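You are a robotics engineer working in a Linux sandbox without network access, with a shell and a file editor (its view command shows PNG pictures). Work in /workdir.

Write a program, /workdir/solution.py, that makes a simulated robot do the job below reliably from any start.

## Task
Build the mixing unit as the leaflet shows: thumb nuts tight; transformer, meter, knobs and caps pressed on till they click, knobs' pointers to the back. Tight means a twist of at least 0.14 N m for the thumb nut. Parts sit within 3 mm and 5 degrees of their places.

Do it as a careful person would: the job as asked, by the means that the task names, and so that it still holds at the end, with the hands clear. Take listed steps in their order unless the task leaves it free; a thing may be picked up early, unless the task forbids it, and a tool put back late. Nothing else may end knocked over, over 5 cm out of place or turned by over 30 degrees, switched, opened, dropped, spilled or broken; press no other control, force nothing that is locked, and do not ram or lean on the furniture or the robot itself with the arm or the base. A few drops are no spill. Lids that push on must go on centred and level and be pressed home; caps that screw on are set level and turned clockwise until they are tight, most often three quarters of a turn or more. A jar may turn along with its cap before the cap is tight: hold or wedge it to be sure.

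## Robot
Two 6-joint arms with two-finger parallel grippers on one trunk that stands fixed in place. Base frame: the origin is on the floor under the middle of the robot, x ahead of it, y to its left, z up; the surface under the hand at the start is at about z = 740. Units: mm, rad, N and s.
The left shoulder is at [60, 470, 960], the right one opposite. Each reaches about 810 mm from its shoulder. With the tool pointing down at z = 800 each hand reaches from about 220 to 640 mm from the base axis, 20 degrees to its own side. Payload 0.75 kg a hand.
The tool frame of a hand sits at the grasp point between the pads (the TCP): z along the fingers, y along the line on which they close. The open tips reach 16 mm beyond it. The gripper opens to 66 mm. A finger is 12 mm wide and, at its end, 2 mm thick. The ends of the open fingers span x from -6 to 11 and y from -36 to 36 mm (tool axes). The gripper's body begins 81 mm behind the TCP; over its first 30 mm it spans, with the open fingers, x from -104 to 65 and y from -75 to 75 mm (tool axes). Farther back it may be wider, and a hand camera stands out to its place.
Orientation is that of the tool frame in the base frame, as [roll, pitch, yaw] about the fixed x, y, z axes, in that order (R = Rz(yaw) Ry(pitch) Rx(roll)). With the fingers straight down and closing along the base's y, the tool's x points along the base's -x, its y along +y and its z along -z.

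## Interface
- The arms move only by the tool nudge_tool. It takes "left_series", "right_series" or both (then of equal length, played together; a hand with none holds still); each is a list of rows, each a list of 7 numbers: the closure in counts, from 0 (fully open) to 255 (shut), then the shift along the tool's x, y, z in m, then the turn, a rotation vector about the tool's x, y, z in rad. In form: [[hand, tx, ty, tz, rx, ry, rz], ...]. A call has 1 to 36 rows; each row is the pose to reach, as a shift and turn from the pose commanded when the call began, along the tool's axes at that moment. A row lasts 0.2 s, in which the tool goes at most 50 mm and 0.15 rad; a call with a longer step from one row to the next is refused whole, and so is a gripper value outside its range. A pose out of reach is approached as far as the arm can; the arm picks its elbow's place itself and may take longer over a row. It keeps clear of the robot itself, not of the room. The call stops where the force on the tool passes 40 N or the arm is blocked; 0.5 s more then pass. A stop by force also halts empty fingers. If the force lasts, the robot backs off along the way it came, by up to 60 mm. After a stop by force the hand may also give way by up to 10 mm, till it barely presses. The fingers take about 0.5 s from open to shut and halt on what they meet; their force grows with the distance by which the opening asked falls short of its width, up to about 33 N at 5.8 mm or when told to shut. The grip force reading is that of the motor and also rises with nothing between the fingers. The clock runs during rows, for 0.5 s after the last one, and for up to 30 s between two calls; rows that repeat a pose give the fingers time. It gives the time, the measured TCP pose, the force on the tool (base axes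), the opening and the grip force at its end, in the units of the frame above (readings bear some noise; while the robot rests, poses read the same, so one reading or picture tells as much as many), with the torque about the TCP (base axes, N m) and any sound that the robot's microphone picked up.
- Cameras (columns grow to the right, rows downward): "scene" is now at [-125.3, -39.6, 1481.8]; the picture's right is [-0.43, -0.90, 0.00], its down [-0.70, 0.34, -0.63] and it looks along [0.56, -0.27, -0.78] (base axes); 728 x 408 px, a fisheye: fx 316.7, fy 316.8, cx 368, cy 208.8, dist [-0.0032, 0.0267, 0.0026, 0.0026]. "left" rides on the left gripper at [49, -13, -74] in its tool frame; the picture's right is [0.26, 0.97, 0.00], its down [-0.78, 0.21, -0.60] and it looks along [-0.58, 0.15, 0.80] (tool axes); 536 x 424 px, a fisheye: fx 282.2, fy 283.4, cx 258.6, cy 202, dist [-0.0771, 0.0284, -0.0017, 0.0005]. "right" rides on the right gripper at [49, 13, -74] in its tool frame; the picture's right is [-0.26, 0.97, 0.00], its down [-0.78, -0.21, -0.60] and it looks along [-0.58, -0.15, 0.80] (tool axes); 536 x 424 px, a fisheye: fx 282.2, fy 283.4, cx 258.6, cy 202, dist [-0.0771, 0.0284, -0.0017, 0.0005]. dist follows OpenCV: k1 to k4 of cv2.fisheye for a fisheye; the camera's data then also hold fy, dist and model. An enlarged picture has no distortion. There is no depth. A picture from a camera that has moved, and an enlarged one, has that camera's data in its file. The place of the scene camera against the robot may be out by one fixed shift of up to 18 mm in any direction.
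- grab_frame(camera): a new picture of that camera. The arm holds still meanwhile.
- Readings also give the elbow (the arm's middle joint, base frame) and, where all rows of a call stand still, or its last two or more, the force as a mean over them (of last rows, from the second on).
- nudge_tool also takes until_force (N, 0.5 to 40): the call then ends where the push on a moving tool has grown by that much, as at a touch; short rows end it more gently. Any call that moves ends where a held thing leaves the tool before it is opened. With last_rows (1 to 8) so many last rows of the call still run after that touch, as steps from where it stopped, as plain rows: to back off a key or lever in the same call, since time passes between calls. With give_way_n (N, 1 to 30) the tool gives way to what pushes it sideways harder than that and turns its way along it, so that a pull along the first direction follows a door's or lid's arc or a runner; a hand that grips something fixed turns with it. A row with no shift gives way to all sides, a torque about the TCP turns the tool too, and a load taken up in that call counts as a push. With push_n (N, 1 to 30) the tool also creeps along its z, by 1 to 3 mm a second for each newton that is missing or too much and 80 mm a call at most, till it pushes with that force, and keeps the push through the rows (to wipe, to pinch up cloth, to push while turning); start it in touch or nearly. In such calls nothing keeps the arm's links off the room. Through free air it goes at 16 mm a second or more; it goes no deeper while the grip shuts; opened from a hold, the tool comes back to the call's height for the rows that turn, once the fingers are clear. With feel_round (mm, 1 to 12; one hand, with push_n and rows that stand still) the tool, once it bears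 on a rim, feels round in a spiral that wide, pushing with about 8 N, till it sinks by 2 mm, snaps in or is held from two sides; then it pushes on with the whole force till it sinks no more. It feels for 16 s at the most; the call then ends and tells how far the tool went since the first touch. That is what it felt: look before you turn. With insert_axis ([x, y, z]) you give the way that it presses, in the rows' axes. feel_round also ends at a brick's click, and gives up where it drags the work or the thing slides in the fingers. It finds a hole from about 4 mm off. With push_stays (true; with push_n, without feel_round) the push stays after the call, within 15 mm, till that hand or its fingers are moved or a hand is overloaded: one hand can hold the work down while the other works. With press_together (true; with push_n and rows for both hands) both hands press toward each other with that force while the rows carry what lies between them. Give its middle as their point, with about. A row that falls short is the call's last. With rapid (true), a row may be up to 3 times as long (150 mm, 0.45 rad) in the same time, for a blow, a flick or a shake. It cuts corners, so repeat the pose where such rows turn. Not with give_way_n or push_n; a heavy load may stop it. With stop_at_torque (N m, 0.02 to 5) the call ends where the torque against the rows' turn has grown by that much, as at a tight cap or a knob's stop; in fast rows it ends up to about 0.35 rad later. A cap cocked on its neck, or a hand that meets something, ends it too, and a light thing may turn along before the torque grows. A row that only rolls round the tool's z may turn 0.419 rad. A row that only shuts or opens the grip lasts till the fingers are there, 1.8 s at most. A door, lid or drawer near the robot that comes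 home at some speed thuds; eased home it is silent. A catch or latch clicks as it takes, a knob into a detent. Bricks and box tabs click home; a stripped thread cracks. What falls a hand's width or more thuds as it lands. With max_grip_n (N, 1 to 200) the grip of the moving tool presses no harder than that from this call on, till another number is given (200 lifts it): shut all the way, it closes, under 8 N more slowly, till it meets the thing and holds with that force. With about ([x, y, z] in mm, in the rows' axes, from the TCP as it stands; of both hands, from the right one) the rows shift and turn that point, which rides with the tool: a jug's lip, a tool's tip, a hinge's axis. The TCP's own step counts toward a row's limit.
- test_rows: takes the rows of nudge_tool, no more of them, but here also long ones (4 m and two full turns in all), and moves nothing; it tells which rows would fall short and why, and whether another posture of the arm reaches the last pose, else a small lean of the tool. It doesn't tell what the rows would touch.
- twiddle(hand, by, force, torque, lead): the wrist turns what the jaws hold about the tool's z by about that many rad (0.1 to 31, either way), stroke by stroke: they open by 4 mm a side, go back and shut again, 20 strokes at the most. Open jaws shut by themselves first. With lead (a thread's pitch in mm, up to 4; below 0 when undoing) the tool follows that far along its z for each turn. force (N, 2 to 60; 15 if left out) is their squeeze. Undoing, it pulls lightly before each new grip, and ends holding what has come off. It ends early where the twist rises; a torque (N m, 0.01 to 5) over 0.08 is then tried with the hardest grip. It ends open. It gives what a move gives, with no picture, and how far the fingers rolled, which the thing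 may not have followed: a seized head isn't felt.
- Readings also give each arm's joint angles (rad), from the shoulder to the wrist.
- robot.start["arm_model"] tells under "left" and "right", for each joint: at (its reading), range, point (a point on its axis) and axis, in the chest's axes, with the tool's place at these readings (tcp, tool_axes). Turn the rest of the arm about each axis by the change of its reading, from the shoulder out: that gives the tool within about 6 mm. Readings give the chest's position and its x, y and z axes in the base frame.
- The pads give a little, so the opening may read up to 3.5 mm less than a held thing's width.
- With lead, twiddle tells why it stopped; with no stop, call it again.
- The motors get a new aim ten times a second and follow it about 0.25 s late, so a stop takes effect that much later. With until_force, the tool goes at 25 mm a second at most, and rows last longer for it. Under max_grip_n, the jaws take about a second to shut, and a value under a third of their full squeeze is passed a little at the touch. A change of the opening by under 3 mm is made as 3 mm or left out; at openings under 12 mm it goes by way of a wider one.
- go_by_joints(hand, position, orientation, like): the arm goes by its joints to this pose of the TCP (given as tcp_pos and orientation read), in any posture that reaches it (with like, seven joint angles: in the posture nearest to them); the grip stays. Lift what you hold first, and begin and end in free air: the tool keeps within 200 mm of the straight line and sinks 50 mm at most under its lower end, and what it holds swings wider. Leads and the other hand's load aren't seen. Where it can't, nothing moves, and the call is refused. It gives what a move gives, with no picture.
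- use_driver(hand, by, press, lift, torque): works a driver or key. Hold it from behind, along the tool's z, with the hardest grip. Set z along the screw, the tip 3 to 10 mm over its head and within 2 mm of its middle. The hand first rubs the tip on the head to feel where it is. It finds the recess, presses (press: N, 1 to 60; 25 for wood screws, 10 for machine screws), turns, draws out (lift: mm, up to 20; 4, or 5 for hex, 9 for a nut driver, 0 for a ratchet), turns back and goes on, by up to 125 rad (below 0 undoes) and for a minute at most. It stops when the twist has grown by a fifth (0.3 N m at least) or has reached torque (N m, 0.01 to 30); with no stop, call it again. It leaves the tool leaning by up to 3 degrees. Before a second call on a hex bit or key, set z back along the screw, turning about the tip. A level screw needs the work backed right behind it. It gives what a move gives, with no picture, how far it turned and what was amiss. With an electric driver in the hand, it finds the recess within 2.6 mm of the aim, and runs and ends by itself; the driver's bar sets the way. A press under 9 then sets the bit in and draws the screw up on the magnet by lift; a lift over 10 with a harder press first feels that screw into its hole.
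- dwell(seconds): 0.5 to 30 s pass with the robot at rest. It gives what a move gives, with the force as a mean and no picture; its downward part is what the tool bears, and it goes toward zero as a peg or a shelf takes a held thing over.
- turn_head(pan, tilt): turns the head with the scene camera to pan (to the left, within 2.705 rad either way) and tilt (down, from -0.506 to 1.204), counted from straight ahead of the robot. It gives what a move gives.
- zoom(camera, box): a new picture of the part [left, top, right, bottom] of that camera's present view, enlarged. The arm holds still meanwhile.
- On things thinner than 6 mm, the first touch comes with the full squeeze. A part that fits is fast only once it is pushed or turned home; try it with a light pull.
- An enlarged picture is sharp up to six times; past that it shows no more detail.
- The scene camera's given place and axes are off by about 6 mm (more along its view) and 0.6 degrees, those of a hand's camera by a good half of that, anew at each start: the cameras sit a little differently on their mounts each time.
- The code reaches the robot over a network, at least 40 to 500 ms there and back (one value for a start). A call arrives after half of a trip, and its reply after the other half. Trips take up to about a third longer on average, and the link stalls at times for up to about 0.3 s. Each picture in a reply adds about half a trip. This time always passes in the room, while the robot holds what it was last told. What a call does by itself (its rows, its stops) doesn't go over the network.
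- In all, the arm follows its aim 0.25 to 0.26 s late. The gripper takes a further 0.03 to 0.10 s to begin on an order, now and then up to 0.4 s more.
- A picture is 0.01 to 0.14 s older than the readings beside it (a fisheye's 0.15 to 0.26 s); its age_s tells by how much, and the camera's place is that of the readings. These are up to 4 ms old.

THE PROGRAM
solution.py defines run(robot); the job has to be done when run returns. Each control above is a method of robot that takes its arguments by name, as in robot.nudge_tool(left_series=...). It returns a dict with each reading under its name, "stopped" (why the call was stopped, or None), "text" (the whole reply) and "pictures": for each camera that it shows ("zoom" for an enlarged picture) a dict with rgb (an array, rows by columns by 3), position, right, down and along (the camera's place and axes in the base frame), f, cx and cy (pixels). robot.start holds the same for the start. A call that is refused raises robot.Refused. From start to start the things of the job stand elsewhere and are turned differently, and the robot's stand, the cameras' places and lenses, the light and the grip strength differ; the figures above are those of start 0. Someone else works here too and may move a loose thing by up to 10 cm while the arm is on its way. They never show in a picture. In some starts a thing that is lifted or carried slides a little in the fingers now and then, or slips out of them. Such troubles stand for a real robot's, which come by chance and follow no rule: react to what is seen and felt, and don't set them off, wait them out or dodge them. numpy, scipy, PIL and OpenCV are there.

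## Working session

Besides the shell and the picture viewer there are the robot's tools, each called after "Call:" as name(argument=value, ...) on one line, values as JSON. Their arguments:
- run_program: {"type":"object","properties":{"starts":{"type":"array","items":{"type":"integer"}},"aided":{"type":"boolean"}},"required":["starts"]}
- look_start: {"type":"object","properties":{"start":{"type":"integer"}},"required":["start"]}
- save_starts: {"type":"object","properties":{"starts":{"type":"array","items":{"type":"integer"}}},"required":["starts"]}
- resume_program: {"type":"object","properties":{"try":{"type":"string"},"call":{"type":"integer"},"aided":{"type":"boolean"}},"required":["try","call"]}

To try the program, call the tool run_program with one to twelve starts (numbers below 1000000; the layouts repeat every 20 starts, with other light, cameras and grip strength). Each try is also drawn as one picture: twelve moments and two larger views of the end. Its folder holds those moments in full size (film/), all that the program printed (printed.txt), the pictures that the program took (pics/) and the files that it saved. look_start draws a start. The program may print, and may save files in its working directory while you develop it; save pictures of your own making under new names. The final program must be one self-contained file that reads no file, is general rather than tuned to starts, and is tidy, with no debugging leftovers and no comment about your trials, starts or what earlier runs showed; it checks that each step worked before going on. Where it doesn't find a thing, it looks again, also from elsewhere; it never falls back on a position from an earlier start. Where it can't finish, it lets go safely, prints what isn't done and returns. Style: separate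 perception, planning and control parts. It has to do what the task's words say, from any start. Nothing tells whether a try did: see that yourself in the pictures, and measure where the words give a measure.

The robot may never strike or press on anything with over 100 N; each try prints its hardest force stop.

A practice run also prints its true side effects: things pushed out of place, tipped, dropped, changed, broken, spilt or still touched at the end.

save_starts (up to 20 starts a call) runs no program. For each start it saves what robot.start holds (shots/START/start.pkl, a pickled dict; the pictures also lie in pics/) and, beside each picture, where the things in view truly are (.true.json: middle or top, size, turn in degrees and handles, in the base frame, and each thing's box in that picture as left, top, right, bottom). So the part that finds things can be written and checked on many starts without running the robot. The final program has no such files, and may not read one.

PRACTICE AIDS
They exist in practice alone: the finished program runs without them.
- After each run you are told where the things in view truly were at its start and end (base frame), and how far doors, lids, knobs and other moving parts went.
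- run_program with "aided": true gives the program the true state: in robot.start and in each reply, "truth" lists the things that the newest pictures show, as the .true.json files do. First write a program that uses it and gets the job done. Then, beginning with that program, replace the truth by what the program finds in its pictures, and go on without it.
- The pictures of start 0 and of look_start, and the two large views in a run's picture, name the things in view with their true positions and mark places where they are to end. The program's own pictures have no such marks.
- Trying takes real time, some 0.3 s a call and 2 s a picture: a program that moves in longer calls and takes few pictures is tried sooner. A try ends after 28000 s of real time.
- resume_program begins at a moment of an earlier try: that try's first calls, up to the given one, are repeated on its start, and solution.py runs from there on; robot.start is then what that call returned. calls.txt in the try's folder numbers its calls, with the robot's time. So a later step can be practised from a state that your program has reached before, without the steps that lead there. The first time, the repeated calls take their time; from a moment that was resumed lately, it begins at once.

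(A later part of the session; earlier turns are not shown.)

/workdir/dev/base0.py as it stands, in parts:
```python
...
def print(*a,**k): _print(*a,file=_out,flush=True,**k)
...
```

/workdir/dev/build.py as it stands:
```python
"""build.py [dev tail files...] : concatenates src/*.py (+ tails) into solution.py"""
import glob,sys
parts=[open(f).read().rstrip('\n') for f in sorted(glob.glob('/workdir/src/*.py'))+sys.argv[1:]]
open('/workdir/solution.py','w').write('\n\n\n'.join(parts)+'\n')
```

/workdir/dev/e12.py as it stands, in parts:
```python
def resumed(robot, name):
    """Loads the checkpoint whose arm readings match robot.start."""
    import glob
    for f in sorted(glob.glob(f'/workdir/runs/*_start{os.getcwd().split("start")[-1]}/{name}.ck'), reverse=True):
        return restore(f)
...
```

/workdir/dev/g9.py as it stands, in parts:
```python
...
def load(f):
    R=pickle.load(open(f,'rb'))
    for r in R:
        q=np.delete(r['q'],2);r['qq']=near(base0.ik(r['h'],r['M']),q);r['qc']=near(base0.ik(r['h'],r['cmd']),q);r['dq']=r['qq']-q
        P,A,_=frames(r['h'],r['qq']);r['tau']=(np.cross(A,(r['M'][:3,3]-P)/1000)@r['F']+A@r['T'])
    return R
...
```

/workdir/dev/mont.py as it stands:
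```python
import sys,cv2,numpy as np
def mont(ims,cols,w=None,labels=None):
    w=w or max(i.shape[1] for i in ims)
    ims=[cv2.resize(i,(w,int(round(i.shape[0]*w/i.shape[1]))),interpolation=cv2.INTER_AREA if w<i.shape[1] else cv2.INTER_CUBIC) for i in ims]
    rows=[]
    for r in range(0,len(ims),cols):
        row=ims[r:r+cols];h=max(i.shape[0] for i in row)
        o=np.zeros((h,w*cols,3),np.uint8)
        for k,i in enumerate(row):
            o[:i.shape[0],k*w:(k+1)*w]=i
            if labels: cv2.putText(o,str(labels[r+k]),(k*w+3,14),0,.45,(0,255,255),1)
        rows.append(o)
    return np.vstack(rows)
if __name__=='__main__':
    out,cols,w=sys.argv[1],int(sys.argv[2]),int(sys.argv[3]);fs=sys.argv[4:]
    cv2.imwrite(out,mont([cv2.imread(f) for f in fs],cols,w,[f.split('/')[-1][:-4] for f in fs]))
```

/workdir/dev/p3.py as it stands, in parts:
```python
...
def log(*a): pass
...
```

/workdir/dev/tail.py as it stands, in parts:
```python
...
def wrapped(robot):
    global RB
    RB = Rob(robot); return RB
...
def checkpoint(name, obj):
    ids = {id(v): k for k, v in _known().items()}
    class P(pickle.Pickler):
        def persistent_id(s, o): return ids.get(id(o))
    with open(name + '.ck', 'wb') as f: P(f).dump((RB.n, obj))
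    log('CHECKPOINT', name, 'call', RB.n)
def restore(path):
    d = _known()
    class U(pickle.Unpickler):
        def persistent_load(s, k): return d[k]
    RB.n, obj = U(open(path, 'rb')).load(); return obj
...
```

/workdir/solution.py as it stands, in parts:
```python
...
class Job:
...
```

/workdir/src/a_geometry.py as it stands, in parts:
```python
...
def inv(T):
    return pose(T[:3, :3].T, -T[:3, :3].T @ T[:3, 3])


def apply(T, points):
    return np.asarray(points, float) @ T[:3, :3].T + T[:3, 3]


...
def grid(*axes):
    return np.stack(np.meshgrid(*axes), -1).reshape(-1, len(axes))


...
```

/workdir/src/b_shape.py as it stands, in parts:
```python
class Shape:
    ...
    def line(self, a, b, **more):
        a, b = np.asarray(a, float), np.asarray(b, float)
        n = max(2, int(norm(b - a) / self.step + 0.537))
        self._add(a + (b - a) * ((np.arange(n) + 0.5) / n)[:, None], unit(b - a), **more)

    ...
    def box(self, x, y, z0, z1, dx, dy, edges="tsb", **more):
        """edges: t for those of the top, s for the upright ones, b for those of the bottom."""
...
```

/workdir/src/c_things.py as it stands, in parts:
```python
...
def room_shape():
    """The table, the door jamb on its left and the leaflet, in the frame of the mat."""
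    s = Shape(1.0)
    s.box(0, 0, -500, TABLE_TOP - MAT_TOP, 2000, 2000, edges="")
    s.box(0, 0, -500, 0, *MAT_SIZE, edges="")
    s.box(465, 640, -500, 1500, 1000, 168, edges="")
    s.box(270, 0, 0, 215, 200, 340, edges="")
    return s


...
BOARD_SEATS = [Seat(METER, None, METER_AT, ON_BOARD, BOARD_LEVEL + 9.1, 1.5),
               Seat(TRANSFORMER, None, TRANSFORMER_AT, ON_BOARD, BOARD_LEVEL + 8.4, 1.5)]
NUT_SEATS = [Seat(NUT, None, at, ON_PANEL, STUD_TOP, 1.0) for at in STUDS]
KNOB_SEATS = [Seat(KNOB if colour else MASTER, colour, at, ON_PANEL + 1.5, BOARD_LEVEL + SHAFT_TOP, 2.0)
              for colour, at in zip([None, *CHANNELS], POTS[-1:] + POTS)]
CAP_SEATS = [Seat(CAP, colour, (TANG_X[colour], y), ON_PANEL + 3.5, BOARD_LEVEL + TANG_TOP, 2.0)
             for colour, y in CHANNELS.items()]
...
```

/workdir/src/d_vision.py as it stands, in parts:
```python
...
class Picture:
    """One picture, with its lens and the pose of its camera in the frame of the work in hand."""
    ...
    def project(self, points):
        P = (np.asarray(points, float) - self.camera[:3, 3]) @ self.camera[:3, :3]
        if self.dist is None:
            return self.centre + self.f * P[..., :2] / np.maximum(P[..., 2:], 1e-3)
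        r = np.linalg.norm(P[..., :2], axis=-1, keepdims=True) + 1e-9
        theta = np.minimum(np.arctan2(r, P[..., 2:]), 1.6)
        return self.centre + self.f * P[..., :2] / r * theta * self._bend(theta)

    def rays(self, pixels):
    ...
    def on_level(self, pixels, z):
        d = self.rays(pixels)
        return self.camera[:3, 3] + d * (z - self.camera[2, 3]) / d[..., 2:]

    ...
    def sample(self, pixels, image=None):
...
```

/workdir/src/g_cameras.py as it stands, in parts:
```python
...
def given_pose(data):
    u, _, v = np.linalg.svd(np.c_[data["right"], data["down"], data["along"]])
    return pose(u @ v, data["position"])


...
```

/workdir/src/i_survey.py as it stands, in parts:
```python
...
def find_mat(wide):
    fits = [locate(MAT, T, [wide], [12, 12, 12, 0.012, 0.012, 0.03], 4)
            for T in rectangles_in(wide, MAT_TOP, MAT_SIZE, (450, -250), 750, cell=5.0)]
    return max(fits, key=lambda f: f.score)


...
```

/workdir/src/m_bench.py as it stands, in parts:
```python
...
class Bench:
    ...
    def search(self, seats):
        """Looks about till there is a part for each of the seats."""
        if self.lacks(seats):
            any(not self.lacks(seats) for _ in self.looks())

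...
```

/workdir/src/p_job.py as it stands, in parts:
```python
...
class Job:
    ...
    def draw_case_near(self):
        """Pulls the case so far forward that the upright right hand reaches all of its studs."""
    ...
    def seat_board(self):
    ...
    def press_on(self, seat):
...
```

View /tmp/r26.png

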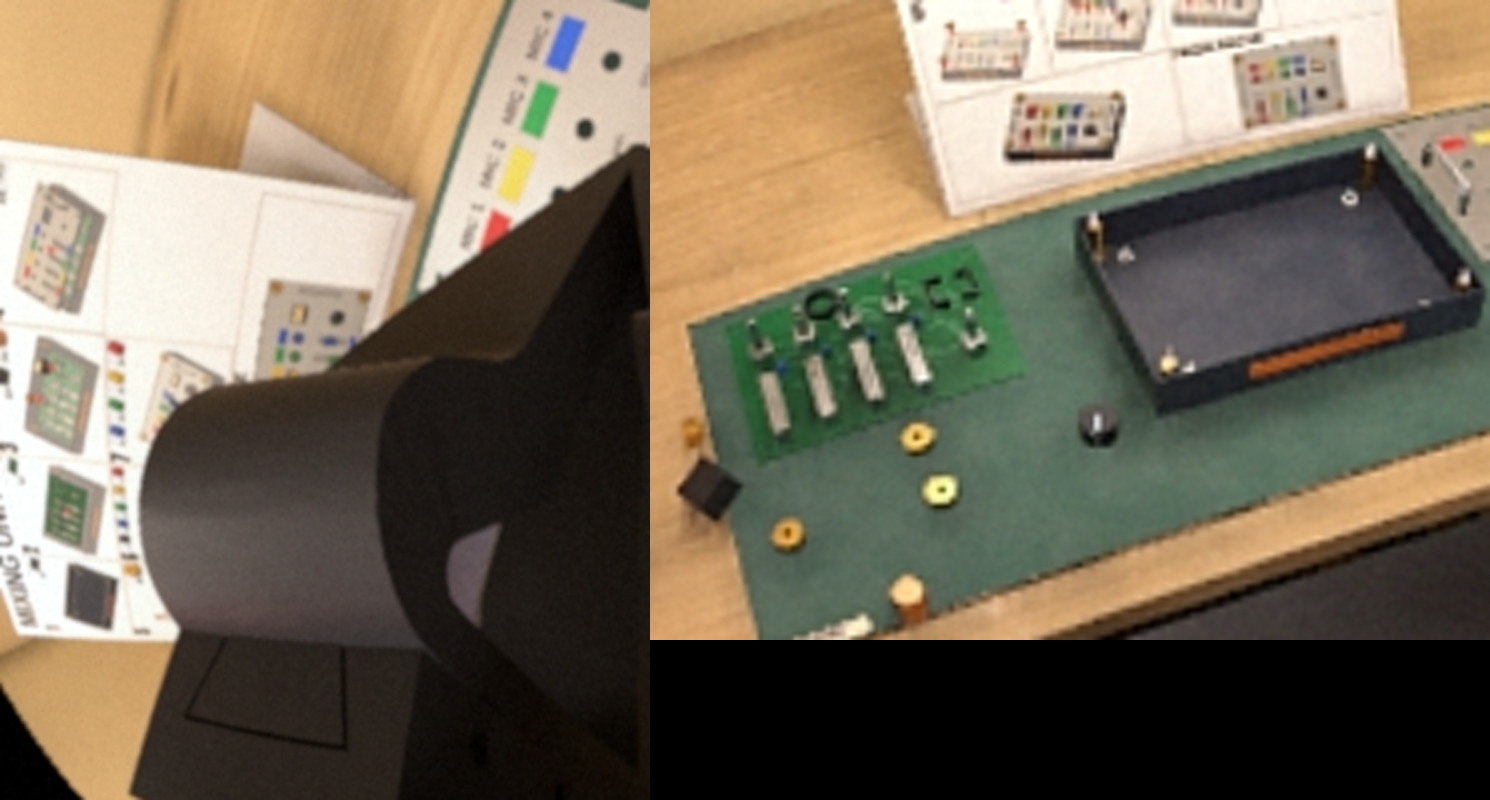

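```bash
cd /workdir/dev && cat > p5.py <<'EOF'
exec(open('/workdir/dev/lib.py').read())
d=json.load(open('/workdir/runs/014_start106/pics/006_scene.json')); d['rgb']=cv2.imread('/workdir/runs/014_start106/pics/006_scene.png')[...,::-1].copy()
p=Picture(d,given_pose(d)); m=find_mat(p).T; p.camera=inv(m)@p.camera
a=p.on_level([315,83.25],-8); b=p.on_level([430,57],-8); print(a,b)
for px,y in (((301.75,30),a[1]),((240+(1395-650)/4,30),b[1])):
    r=p.rays(px); e=p.camera[:3,3]; print(e+r*(y-e[1])/r[1])
ims=[]
for s in range(20):
    d=json.load(open(f'/workdir/shots/{s}/pics/000_scene.json')); d['rgb']=cv2.imread(f'/workdir/shots/{s}/pics/000_scene.png')[...,::-1].copy()
    p=Picture(d,given_pose(d)); m=find_mat(p).T; p.camera=inv(m)@p.camera
    P=grid(np.arange(100,420,2.),np.arange(-260,260,2.),[0]).reshape(260,160,3); P[...,2]=-8+np.maximum(P[...,0]-190,0)*2.4
    im=p.sample(p.project(P)).clip(0,255).astype(np.uint8)[...,::-1].transpose(1,0,2)[::-1,::-1].copy()
    for y in (170,-170): cv2.line(im,(130-y//2,0),(130-y//2,160),(255,0,255),1)
    cv2.line(im,(0,160-45),(260,160-45),(255,0,0),1); ims.append(im)
cv2.imwrite('/tmp/r27.png',mont(ims,5,300,list(range(20))))
EOF
python3 p5.py
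```

```text
[202.86 204.62  -8.  ] [ 186.78 -217.9    -8.  ]
[261.72 204.62 174.57]
[ 236.52 -217.9    80.41]
```

View /tmp/r27.png

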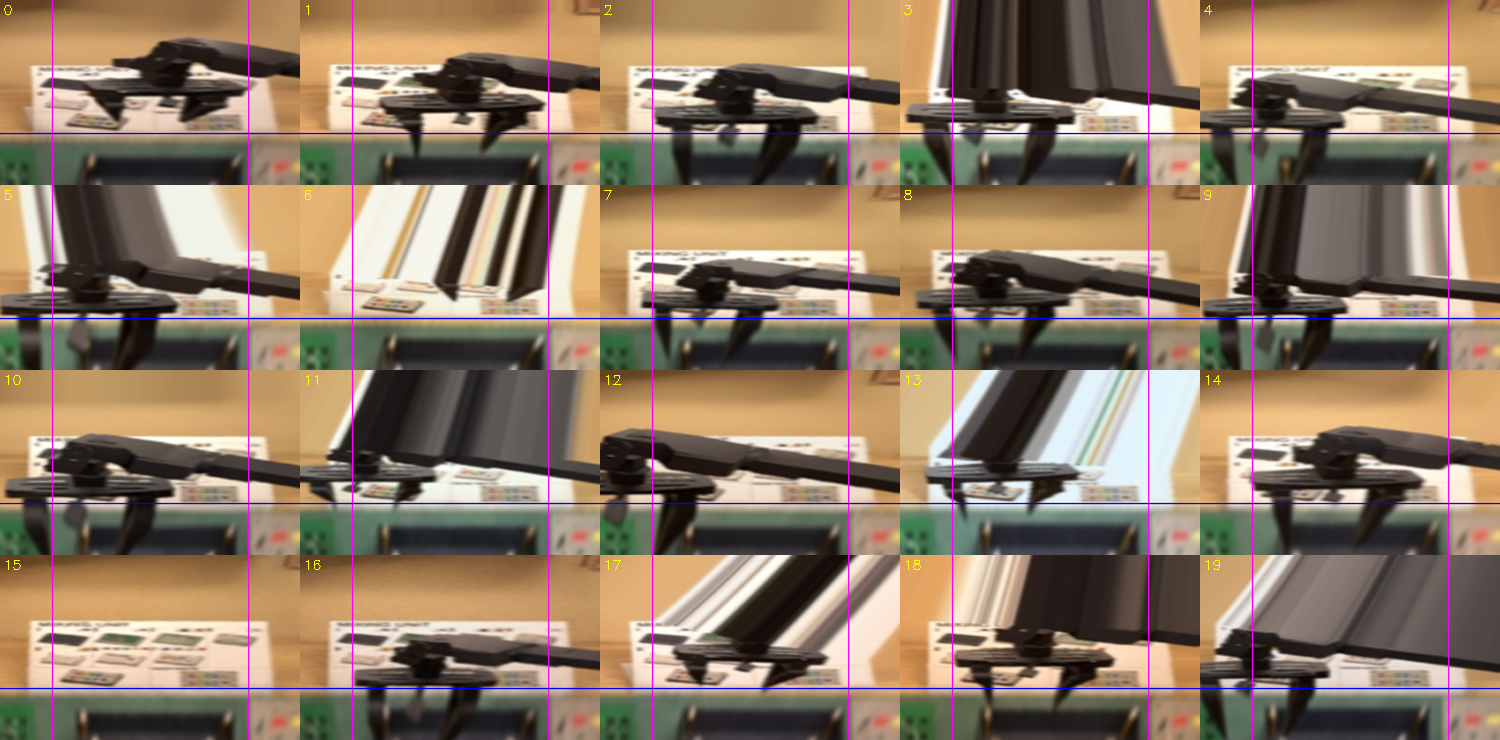

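```bash
cd /workdir && python3 - <<'EOF'
def sub(path, old, new, n=1):
    s=open(path).read(); assert s.count(old)>=1, (path, old); open(path,'w').write(s.replace(old,new) if n==0 else s.replace(old,new,n))
sub('src/c_things.py','''    s.box(270, 0, 0, 215, 200, 340, edges="")
''','''    for low in range(0, 280, 40):
        s.box(284 + 0.4 * low, 0, low, low + 40, 200, 440, edges="")
''')
sub('src/c_things.py','the door jamb on its left and the leaflet,','the door jamb on its left and the leaning leaflet,')
EOF
cat > dev/e13.py <<'EOF'
def run(robot):
    robot = wrapped(robot); b = resumed(robot, 'setup')
    for low in []: pass
    b.lost_at = apply(b.mat, (-110, -420, 0)); b.doubts = [d[0] for d in b.doubts]
    j = Job(b)
    try:
        b.search(BOARD_SEATS + NUT_SEATS + KNOB_SEATS + CAP_SEATS); checkpoint('found', j)
        j.draw_case_near(); j.seat_board(); checkpoint('board', j)
        for seat in BOARD_SEATS:
            j.press_on(seat); checkpoint(seat.kind.name, j)
    except Exception:
        log(traceback.format_exc())
EOF
python3 dev/build.py dev/tail.py dev/e13.py && cd dev && OMP_NUM_THREADS=1 python3 p3.py 0 6 7 12 17
```

```text
0 B[534. -43.] 4 mr:l22/0L,l41/35 ('P', 0, 0) tt:l0/0 tt:l0/0 tt:l0/0 gb:r41/35 fp:fit12 5s
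6 B[534. -43.] 4 mr:l3/20L,l41/35,fit12 ('P', 0, 0) tt:l0/0 tt:l20/0L,l26/50 gb:r30/42 5s
7 B[534.   7.] 12 mr:l34/42 tr:fit12 ('P', 0, 0) tt:l0/0 tt:l0/0 3s
12 B[534. -43.] 4 mr:l27/35 ('P', 0, 0) tt:l0/0L,l39/42 fp:fit12 3s
17 B[534. -43.] 4 mr:r34/42 ('P', 0, 0) 1s
```

Call:
resume_program(try="014_start106", call=91, aided=true)

```text
start 106: the program crashed; ended at 119 s after 0 calls; force stops 0; side effects: none; picture: runs/016_start106/film.png
truly, at the start (base frame, mm): circuit board middle [534.0, -43.0, 771.0], turned -90.0 degrees; mixing unit panel middle [529.0, -648.0, 766.0], turned -90.0 degrees; copper transformer middle [296.0, -14.0, 760.0], turned 95.0 degrees; level meter middle [445.0, 99.0, 758.0], turned -153.0 degrees; gain knob middle [270.0, -790.0, 750.0], turned 113.0 degrees; fader cap middle [379.0, -658.0, 755.0], turned -107.0 degrees; thumb nut middle [424.0, -54.0, 754.0], turned 115.0 degrees; gain knob middle [389.0, -533.0, 756.0], turned -98.0 degrees; fader cap middle [404.0, -776.0, 755.0], turned 10.0 degrees; thumb nut middle [510.0, 103.0, 750.0], turned 178.0 degrees; gain knob middle [303.0, -677.0, 756.0], turned 69.0 degrees; fader cap middle [384.0, -727.0, 755.0], turned -124.0 degrees; thumb nut middle [372.0, -57.0, 754.0], turned -65.0 degrees; gain knob middle [340.0, -604.0, 756.0], turned -128.0 degrees; fader cap middle [294.0, -544.0, 755.0], turned 129.0 degrees; thumb nut middle [381.0, 52.0, 754.0], turned 46.0 degrees
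truly, at the end (base frame, mm): circuit board middle [534.0, -43.0, 771.0], turned -90.0 degrees; mixing unit panel middle [529.0, -648.0, 766.0], turned -90.0 degrees; copper transformer middle [296.0, -14.0, 760.0], turned 95.0 degrees; level meter middle [445.0, 99.0, 758.0], turned -153.0 degrees; gain knob middle [270.0, -790.0, 750.0], turned 113.0 degrees; fader cap middle [379.0, -658.0, 755.0], turned -107.0 degrees; thumb nut middle [424.0, -54.0, 754.0], turned 115.0 degrees; fader cap middle [404.0, -776.0, 755.0], turned 10.0 degrees; thumb nut middle [510.0, 103.0, 750.0], turned 178.0 degrees; gain knob middle [303.0, -677.0, 756.0], turned 69.0 degrees; fader cap middle [384.0, -727.0, 755.0], turned -124.0 degrees; thumb nut middle [372.0, -57.0, 754.0], turned -65.0 degrees; gain knob middle [340.0, -604.0, 756.0], turned -128.0 degrees; fader cap middle [294.0, -544.0, 755.0], turned 129.0 degrees; thumb nut middle [381.0, 52.0, 754.0], turned 46.0 degrees; master knob middle [386.0, -176.0, 756.0], turned 62.0 degrees
Traceback (most recent call last):
  File "solution.py", line 2359, in run
    robot = wrapped(robot); b = resumed(robot, 'setup')
                                ^^^^^^^
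NameError: name 'resumed' is not defined
```

```bash
cd /workdir && cat >> dev/tail.py <<'EOF'
def resumed(robot, name):
    import glob
    return restore(sorted(glob.glob(f'/workdir/runs/*_start{os.getcwd().split("start")[-1]}/{name}.ck'))[-1])
EOF
python3 dev/build.py dev/tail.py dev/e13.py && python3 -m pyflakes solution.py 2>/dev/null | head; python3 -c "import pyflakes" 
```

```text
Traceback (most recent call last):
  File "<string>", line 1, in <module>
    import pyflakes
ModuleNotFoundError: No module named 'pyflakes'
```

Call:
resume_program(try="014_start106", call=91, aided=true)

```text
start 106: the program ran to its end; ended at 308 s after 126 calls; force stops 0; side effects: mx board is still touched; picture: runs/017_start106/film.png
truly, at the start (base frame, mm): circuit board middle [534.0, -43.0, 771.0], turned -90.0 degrees; mixing unit panel middle [529.0, -648.0, 766.0], turned -90.0 degrees; copper transformer middle [296.0, -14.0, 760.0], turned 95.0 degrees; level meter middle [445.0, 99.0, 758.0], turned -153.0 degrees; gain knob middle [270.0, -790.0, 750.0], turned 113.0 degrees; fader cap middle [379.0, -658.0, 755.0], turned -107.0 degrees; thumb nut middle [424.0, -54.0, 754.0], turned 115.0 degrees; gain knob middle [389.0, -533.0, 756.0], turned -98.0 degrees; fader cap middle [404.0, -776.0, 755.0], turned 10.0 degrees; thumb nut middle [510.0, 103.0, 750.0], turned 178.0 degrees; gain knob middle [303.0, -677.0, 756.0], turned 69.0 degrees; fader cap middle [384.0, -727.0, 755.0], turned -124.0 degrees; thumb nut middle [372.0, -57.0, 754.0], turned -65.0 degrees; gain knob middle [340.0, -604.0, 756.0], turned -128.0 degrees; fader cap middle [294.0, -544.0, 755.0], turned 129.0 degrees; thumb nut middle [381.0, 52.0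, 754.0], turned 46.0 degrees
truly, at the end (base frame, mm): circuit board middle [466.0, -360.0, 807.0], turned -88.0 degrees; mixing unit panel middle [530.0, -649.0, 766.0], turned -90.0 degrees; copper transformer middle [296.0, -14.0, 760.0], turned 95.0 degrees; level meter middle [445.0, 100.0, 758.0], turned -154.0 degrees; gain knob middle [270.0, -790.0, 750.0], turned 113.0 degrees; fader cap middle [379.0, -658.0, 755.0], turned -107.0 degrees; thumb nut middle [424.0, -54.0, 754.0], turned 115.0 degrees; fader cap middle [404.0, -776.0, 755.0], turned 10.0 degrees; gain knob middle [303.0, -677.0, 756.0], turned 69.0 degrees; fader cap middle [384.0, -727.0, 755.0], turned -124.0 degrees; thumb nut middle [372.0, -57.0, 754.0], turned -65.0 degrees; gain knob middle [340.0, -604.0, 756.0], turned -128.0 degrees; fader cap middle [294.0, -544.0, 755.0], turned 129.0 degrees; thumb nut middle [381.0, 52.0, 754.0], turned 46.0 degrees; master knob middle [386.0, -176.0, 756.0], turned 62.0 degrees; mixing unit case middle [467.0, -388.0, 776.0], turned -88.0 degrees
truly, parts that move: teal mailer front wall turns from 90 (shut) to 0 (open) degrees: 0 at the start, 0 to 0 on the way, 0 at the end
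```

```bash
cd /workdir && cut -c1-330 $(ls -d runs/*/ | tail -1)out.txt | grep -v settle
```

```text
[94 9s] parts [('red fader cap', [383.0, -656.0, 756.0], 0), ('blue gain knob', [345.0, -602.0, 756.0], 0), ('green gain knob', [307.0, -674.0, 757.0], 0), ('blue fader cap', [299.0, -541.0, 756.0], 2), ('yellow gain knob', [394.0, -531.0, 757.0], 0), ('master knob', [392.0, -175.0, 757.0], 1), ('transformer', [304.0, -13.0, 760
[99 14s]     view right ('green fader cap', 0.68, array([ 388.4, -723.7,  756.7]), 92, 2, 99)
[103 17s]     view right ('green fader cap', 0.92, array([ 390.6, -725.6,  754.5]), 1, 80, 125)
[107 20s]     view right ('transformer', 0.28, array([ 588. , -802.4,  751.5]), 94, 10, 99)
[112 25s]     view right ('thumb nut', 0.43, array([295.6,  24.5, 758.3]), 91, 7, 93)
[116 29s]     view right ('meter', 0.4, array([308.1,  63. , 761.3]), 95, 17, 34)
[121 35s]     view right ('red gain knob', 0.72, array([ 276.9, -787.4,  749.7]), 92, 9, 1)
[125 39s]     view right ('red gain knob', 0.87, array([ 276.4, -788.8,  748.1]), 86, 52, 17)
[125 39s] CHECKPOINT found call 125
[125 39s] case needs 0
[125 39s] grip 0.03406397986723025 0.00011459665254114654
[129 44s]     sight board 0.75 971 [-0.09  0.15 -0.56  0.88  3.37  0.76]
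[132 46s]     at grip [ 0.2   0.46  0.27  5.96 -4.15  2.28]
[133 48s]     shut 15.4 15.7
[135 50s]     hold 0.76 [ 0.17 -0.12 -0.3   4.77 -0.21  2.83] 15.4
[138 57s]     hold 0.73 [ 0.02  0.03 -0.05  0.76 -0.4  -0.77] 15.4
[138 57s]     sight case 0.53 174 [-2.79  7.64 -0.12 -2.06 -7.78 41.75]
[140 60s]     hold 0.51 [ -0.45   0.27  -0.44  15.85 -64.33  -0.87] 15.6
[140 60s]     sight case 0.41 239 [ -0.15  -4.8   -0.65   2.32 -10.77   0.48]
[140 60s]     sight case 0.52 241 [  0.14 -13.68  -0.37   0.73  -8.81   0.65]
[147 76s]    dip 0 (0, 0) sunk 1.52 [ 1.27  0.72  4.18 -0.69 14.81 -4.36] [-1.6, -0.6, 5.3]
[150 82s]     hold 0.55 [ -0.46  -0.19  -0.42   5.94 -71.34   2.42] 15.4
[150 82s]     sight case 0.59 314 [ 0.33 -0.69  0.07  7.67 -9.67  0.19]
[155 95s]    dip 1 (0, 0) sunk 0.21 [1.52 0.11 5.49 6.33 3.34 0.69] [-1.3, 0.1, 8.1]
[162 110s]    dip 2 (0.9, 0) sunk 0.55 [ 2.23 -0.11  5.15  4.86 12.28  3.87] [-2.3, 0.5, 11.1]
[170 126s]    dip 3 (-0.9, 0) sunk 0.12 [ 0.85 -0.17  5.58  8.06  5.47 -6.49] [-1.1, 0.0, 10.4]
[177 141s]    dip 4 (0, 0.9) sunk 0.18 [ 2.05  1.49  5.52  8.01  7.49 -0.45] [0.2, -1.5, 8.2]
[184 154s]    dip 5 (0, -0.9) sunk 0.66 [ 1.98  0.43  5.04  2.72 10.17  1.07] [-1.2, 0.2, 7.7]
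[187 159s]     hold 0.53 [ -0.08   0.15  -0.2    8.14 -69.5    7.28] 15.6
[187 159s]     sight case 0.59 325 [ 0.13 -2.14  1.59  6.11 -0.78 -0.41]
[192 171s]    dip 6 (0, 0) sunk 2.13 [ 0.32  0.28  3.57  0.86  6.15 -1.46] [-2.4, -0.9, 3.4]
[199 187s]    dip 7 (1.1, 1.1) sunk 1.79 [1.28 1.28 3.91 4.04 6.35 3.01] [-2.6, -0.2, 6.5]
[203 196s]    dip 8 (-1.1, -1.1) sunk 2.73 [-1.45 -0.84  2.97 -5.94 12.79 -7.28] [-1.8, 0.0, 3.1]
[210 211s]    dip 9 (1.1, -1.1) sunk 2.41 [ 0.52 -0.78  3.29 -1.1   6.99  0.89] [-3.1, -0.2, 6.4]
[216 223s]    dip 10 (-1.1, 1.1) sunk 2.32 [-0.48  1.49  3.38  2.81 20.38 -2.85] [-1.4, -0.6, 2.1]
[217 224s] Traceback (most recent call last):
  File "solution.py", line 2368, in run
    j.draw_case_near(); j.seat_board(); checkpoint('board', j)
                        ~~~~~~~~~~~~^^
  File "solution.py", line 2227, in seat_board
    self.lower_into_case(board, plan, BOARD_PLACE, PEG_TOP - BOARD_LEVEL, EZ * 18)
    ~~~~~~~~~~~~~~~~~~~~^^^^^^^^^^^^^^^^^^^^^^^^^^^^^^^^^^^^^^^^^^^^^^^^^^^^^^^^^^
  File "solution.py", line 2213, in lower_into_case
    hand.enter_fixture(place, entry, aside)
    ~~~~~~~~~~~~~~~~~~^^^^^^^^^^^^^^^^^^^^^
  File "solution.py", line 2105, in enter_fixture
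    seat = self.enter(aim, entry, 3.0, 110.0)
  File "solution.py", line 2095, in enter
    raise Trouble(f"the {self.held.name} does not go in")
<run_path>.Trouble: the board does not go in
```

```bash
cd /workdir && ls runs/017_start106/ov runs/017_start106/film | tr '\n' ' '; cd runs/017_start106/ov; python3 /workdir/dev/mont.py /tmp/r28.png 4 400 0099_view.jpg 0103_view.jpg 0121_view.jpg 0125_view.jpg 0135_hold.jpg 0138_sight.jpg 0140_hold.jpg 0140_sight.jpg 0150_sight.jpg 0187_sight.jpg; sed -n 130,142p ../calls.txt
```

```text
runs/017_start106/film: 00_115s.png 01_129s.png 02_138s.png 03_157s.png 04_179s.png 05_188s.png 06_211s.png 07_222s.png 08_249s.png 09_278s.png 10_293s.png 11_308s.png  runs/017_start106/ov: 0099_view.jpg 0103_view.jpg 0107_view.jpg 0112_view.jpg 0116_view.jpg 0121_view.jpg 0125_view.jpg 0129_sight.jpg 0135_hold.jpg 0138_hold.jpg 0138_sight.jpg 0140_hold.jpg 0140_sight.jpg 0150_hold.jpg 0150_sight.jpg 0187_hold.jpg 0187_sight.jpg 130 162.5 s nudge_tool
131 164.3 s nudge_tool
132 165.9 s nudge_tool
133 167.2 s nudge_tool
134 169.4 s nudge_tool
135 169.5 s grab_frame
136 171.9 s nudge_tool
137 178.5 s nudge_tool
138 178.6 s grab_frame
139 181.2 s nudge_tool
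140 181.2 s grab_frame
141 183.7 s nudge_tool
142 185.3 s nudge_tool
```

View /tmp/r28.png

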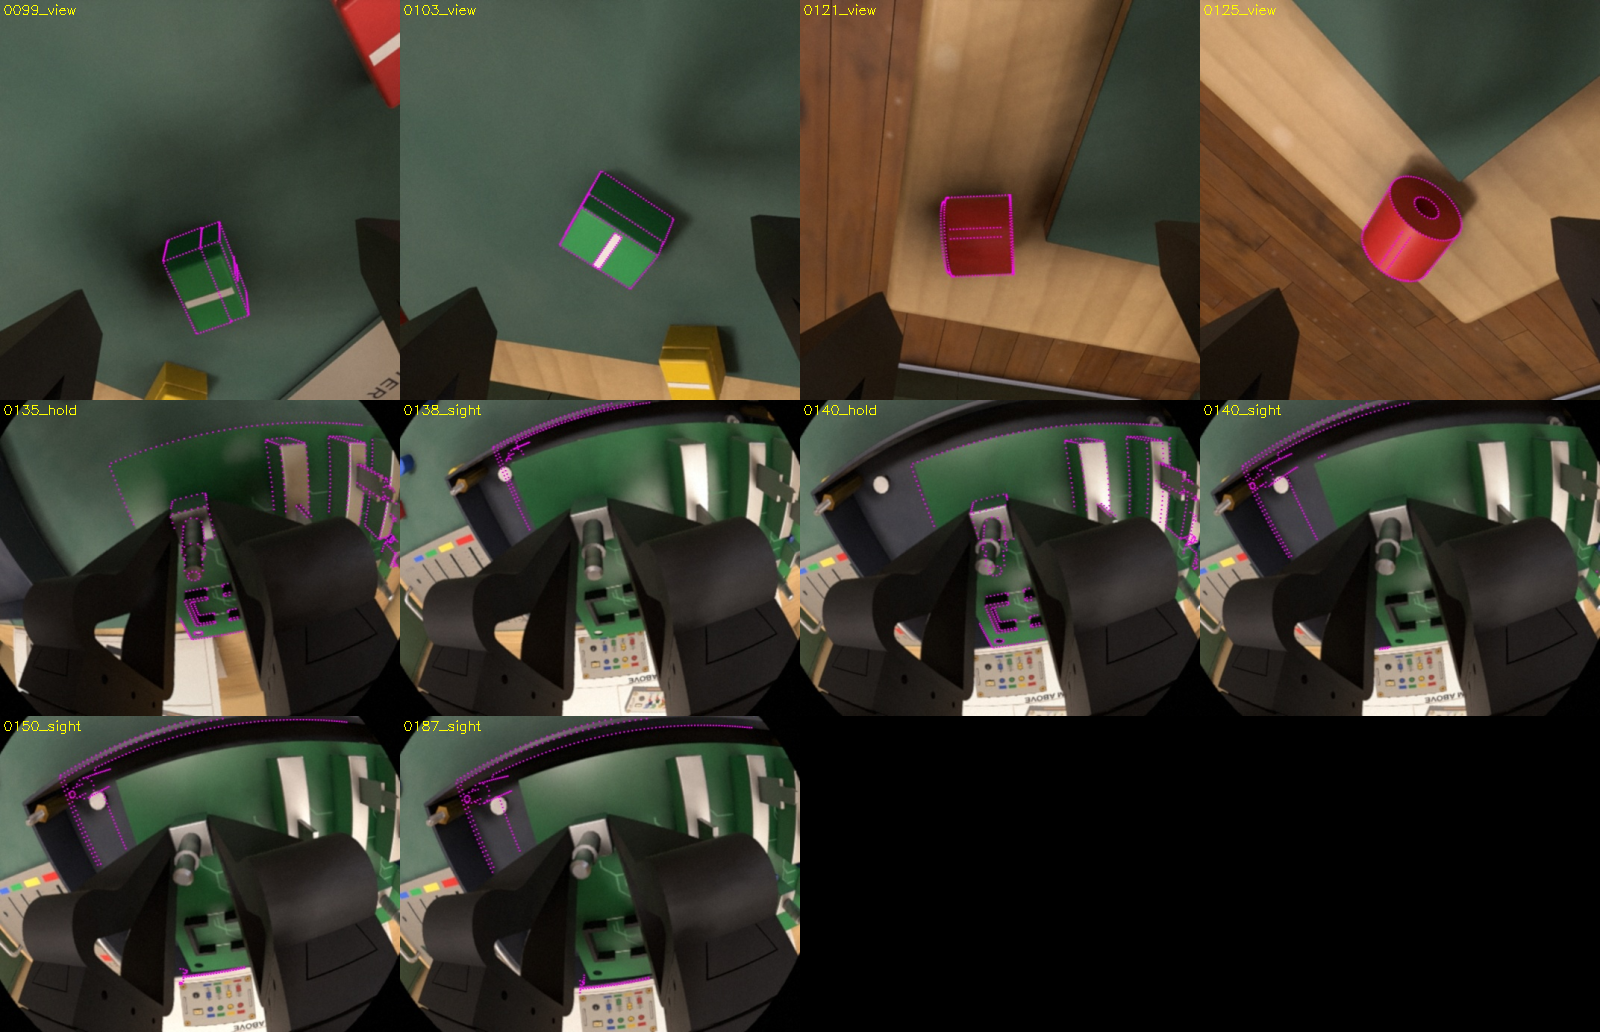

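```bash
cd /workdir/runs/017_start106 && ls pics | grep png | tr '\n' ' '; python3 /workdir/dev/mont.py /tmp/r29.png 2 760 film/00_115s.png film/02_138s.png film/03_157s.png film/04_179s.png; ls /workdir/runs/017_start106
```

```text
110_right.png 111_zoom.png 115_right.png 116_right.png 117_zoom.png 119_right.png 120_right.png 121_zoom.png 124_right.png 125_zoom.png 129_right.png 130_right.png 131_zoom.png 133_right.png 134_right.png 135_zoom.png 139_right.png 140_right.png 141_zoom.png 143_right.png 144_right.png 145_zoom.png 150_right.png 157_right.png 161_right.png 163_right.png 174_right.png 216_right.png calls.txt
film
film.png
found.ck
out.txt
ov
pics
printed.txt
solution.py
```

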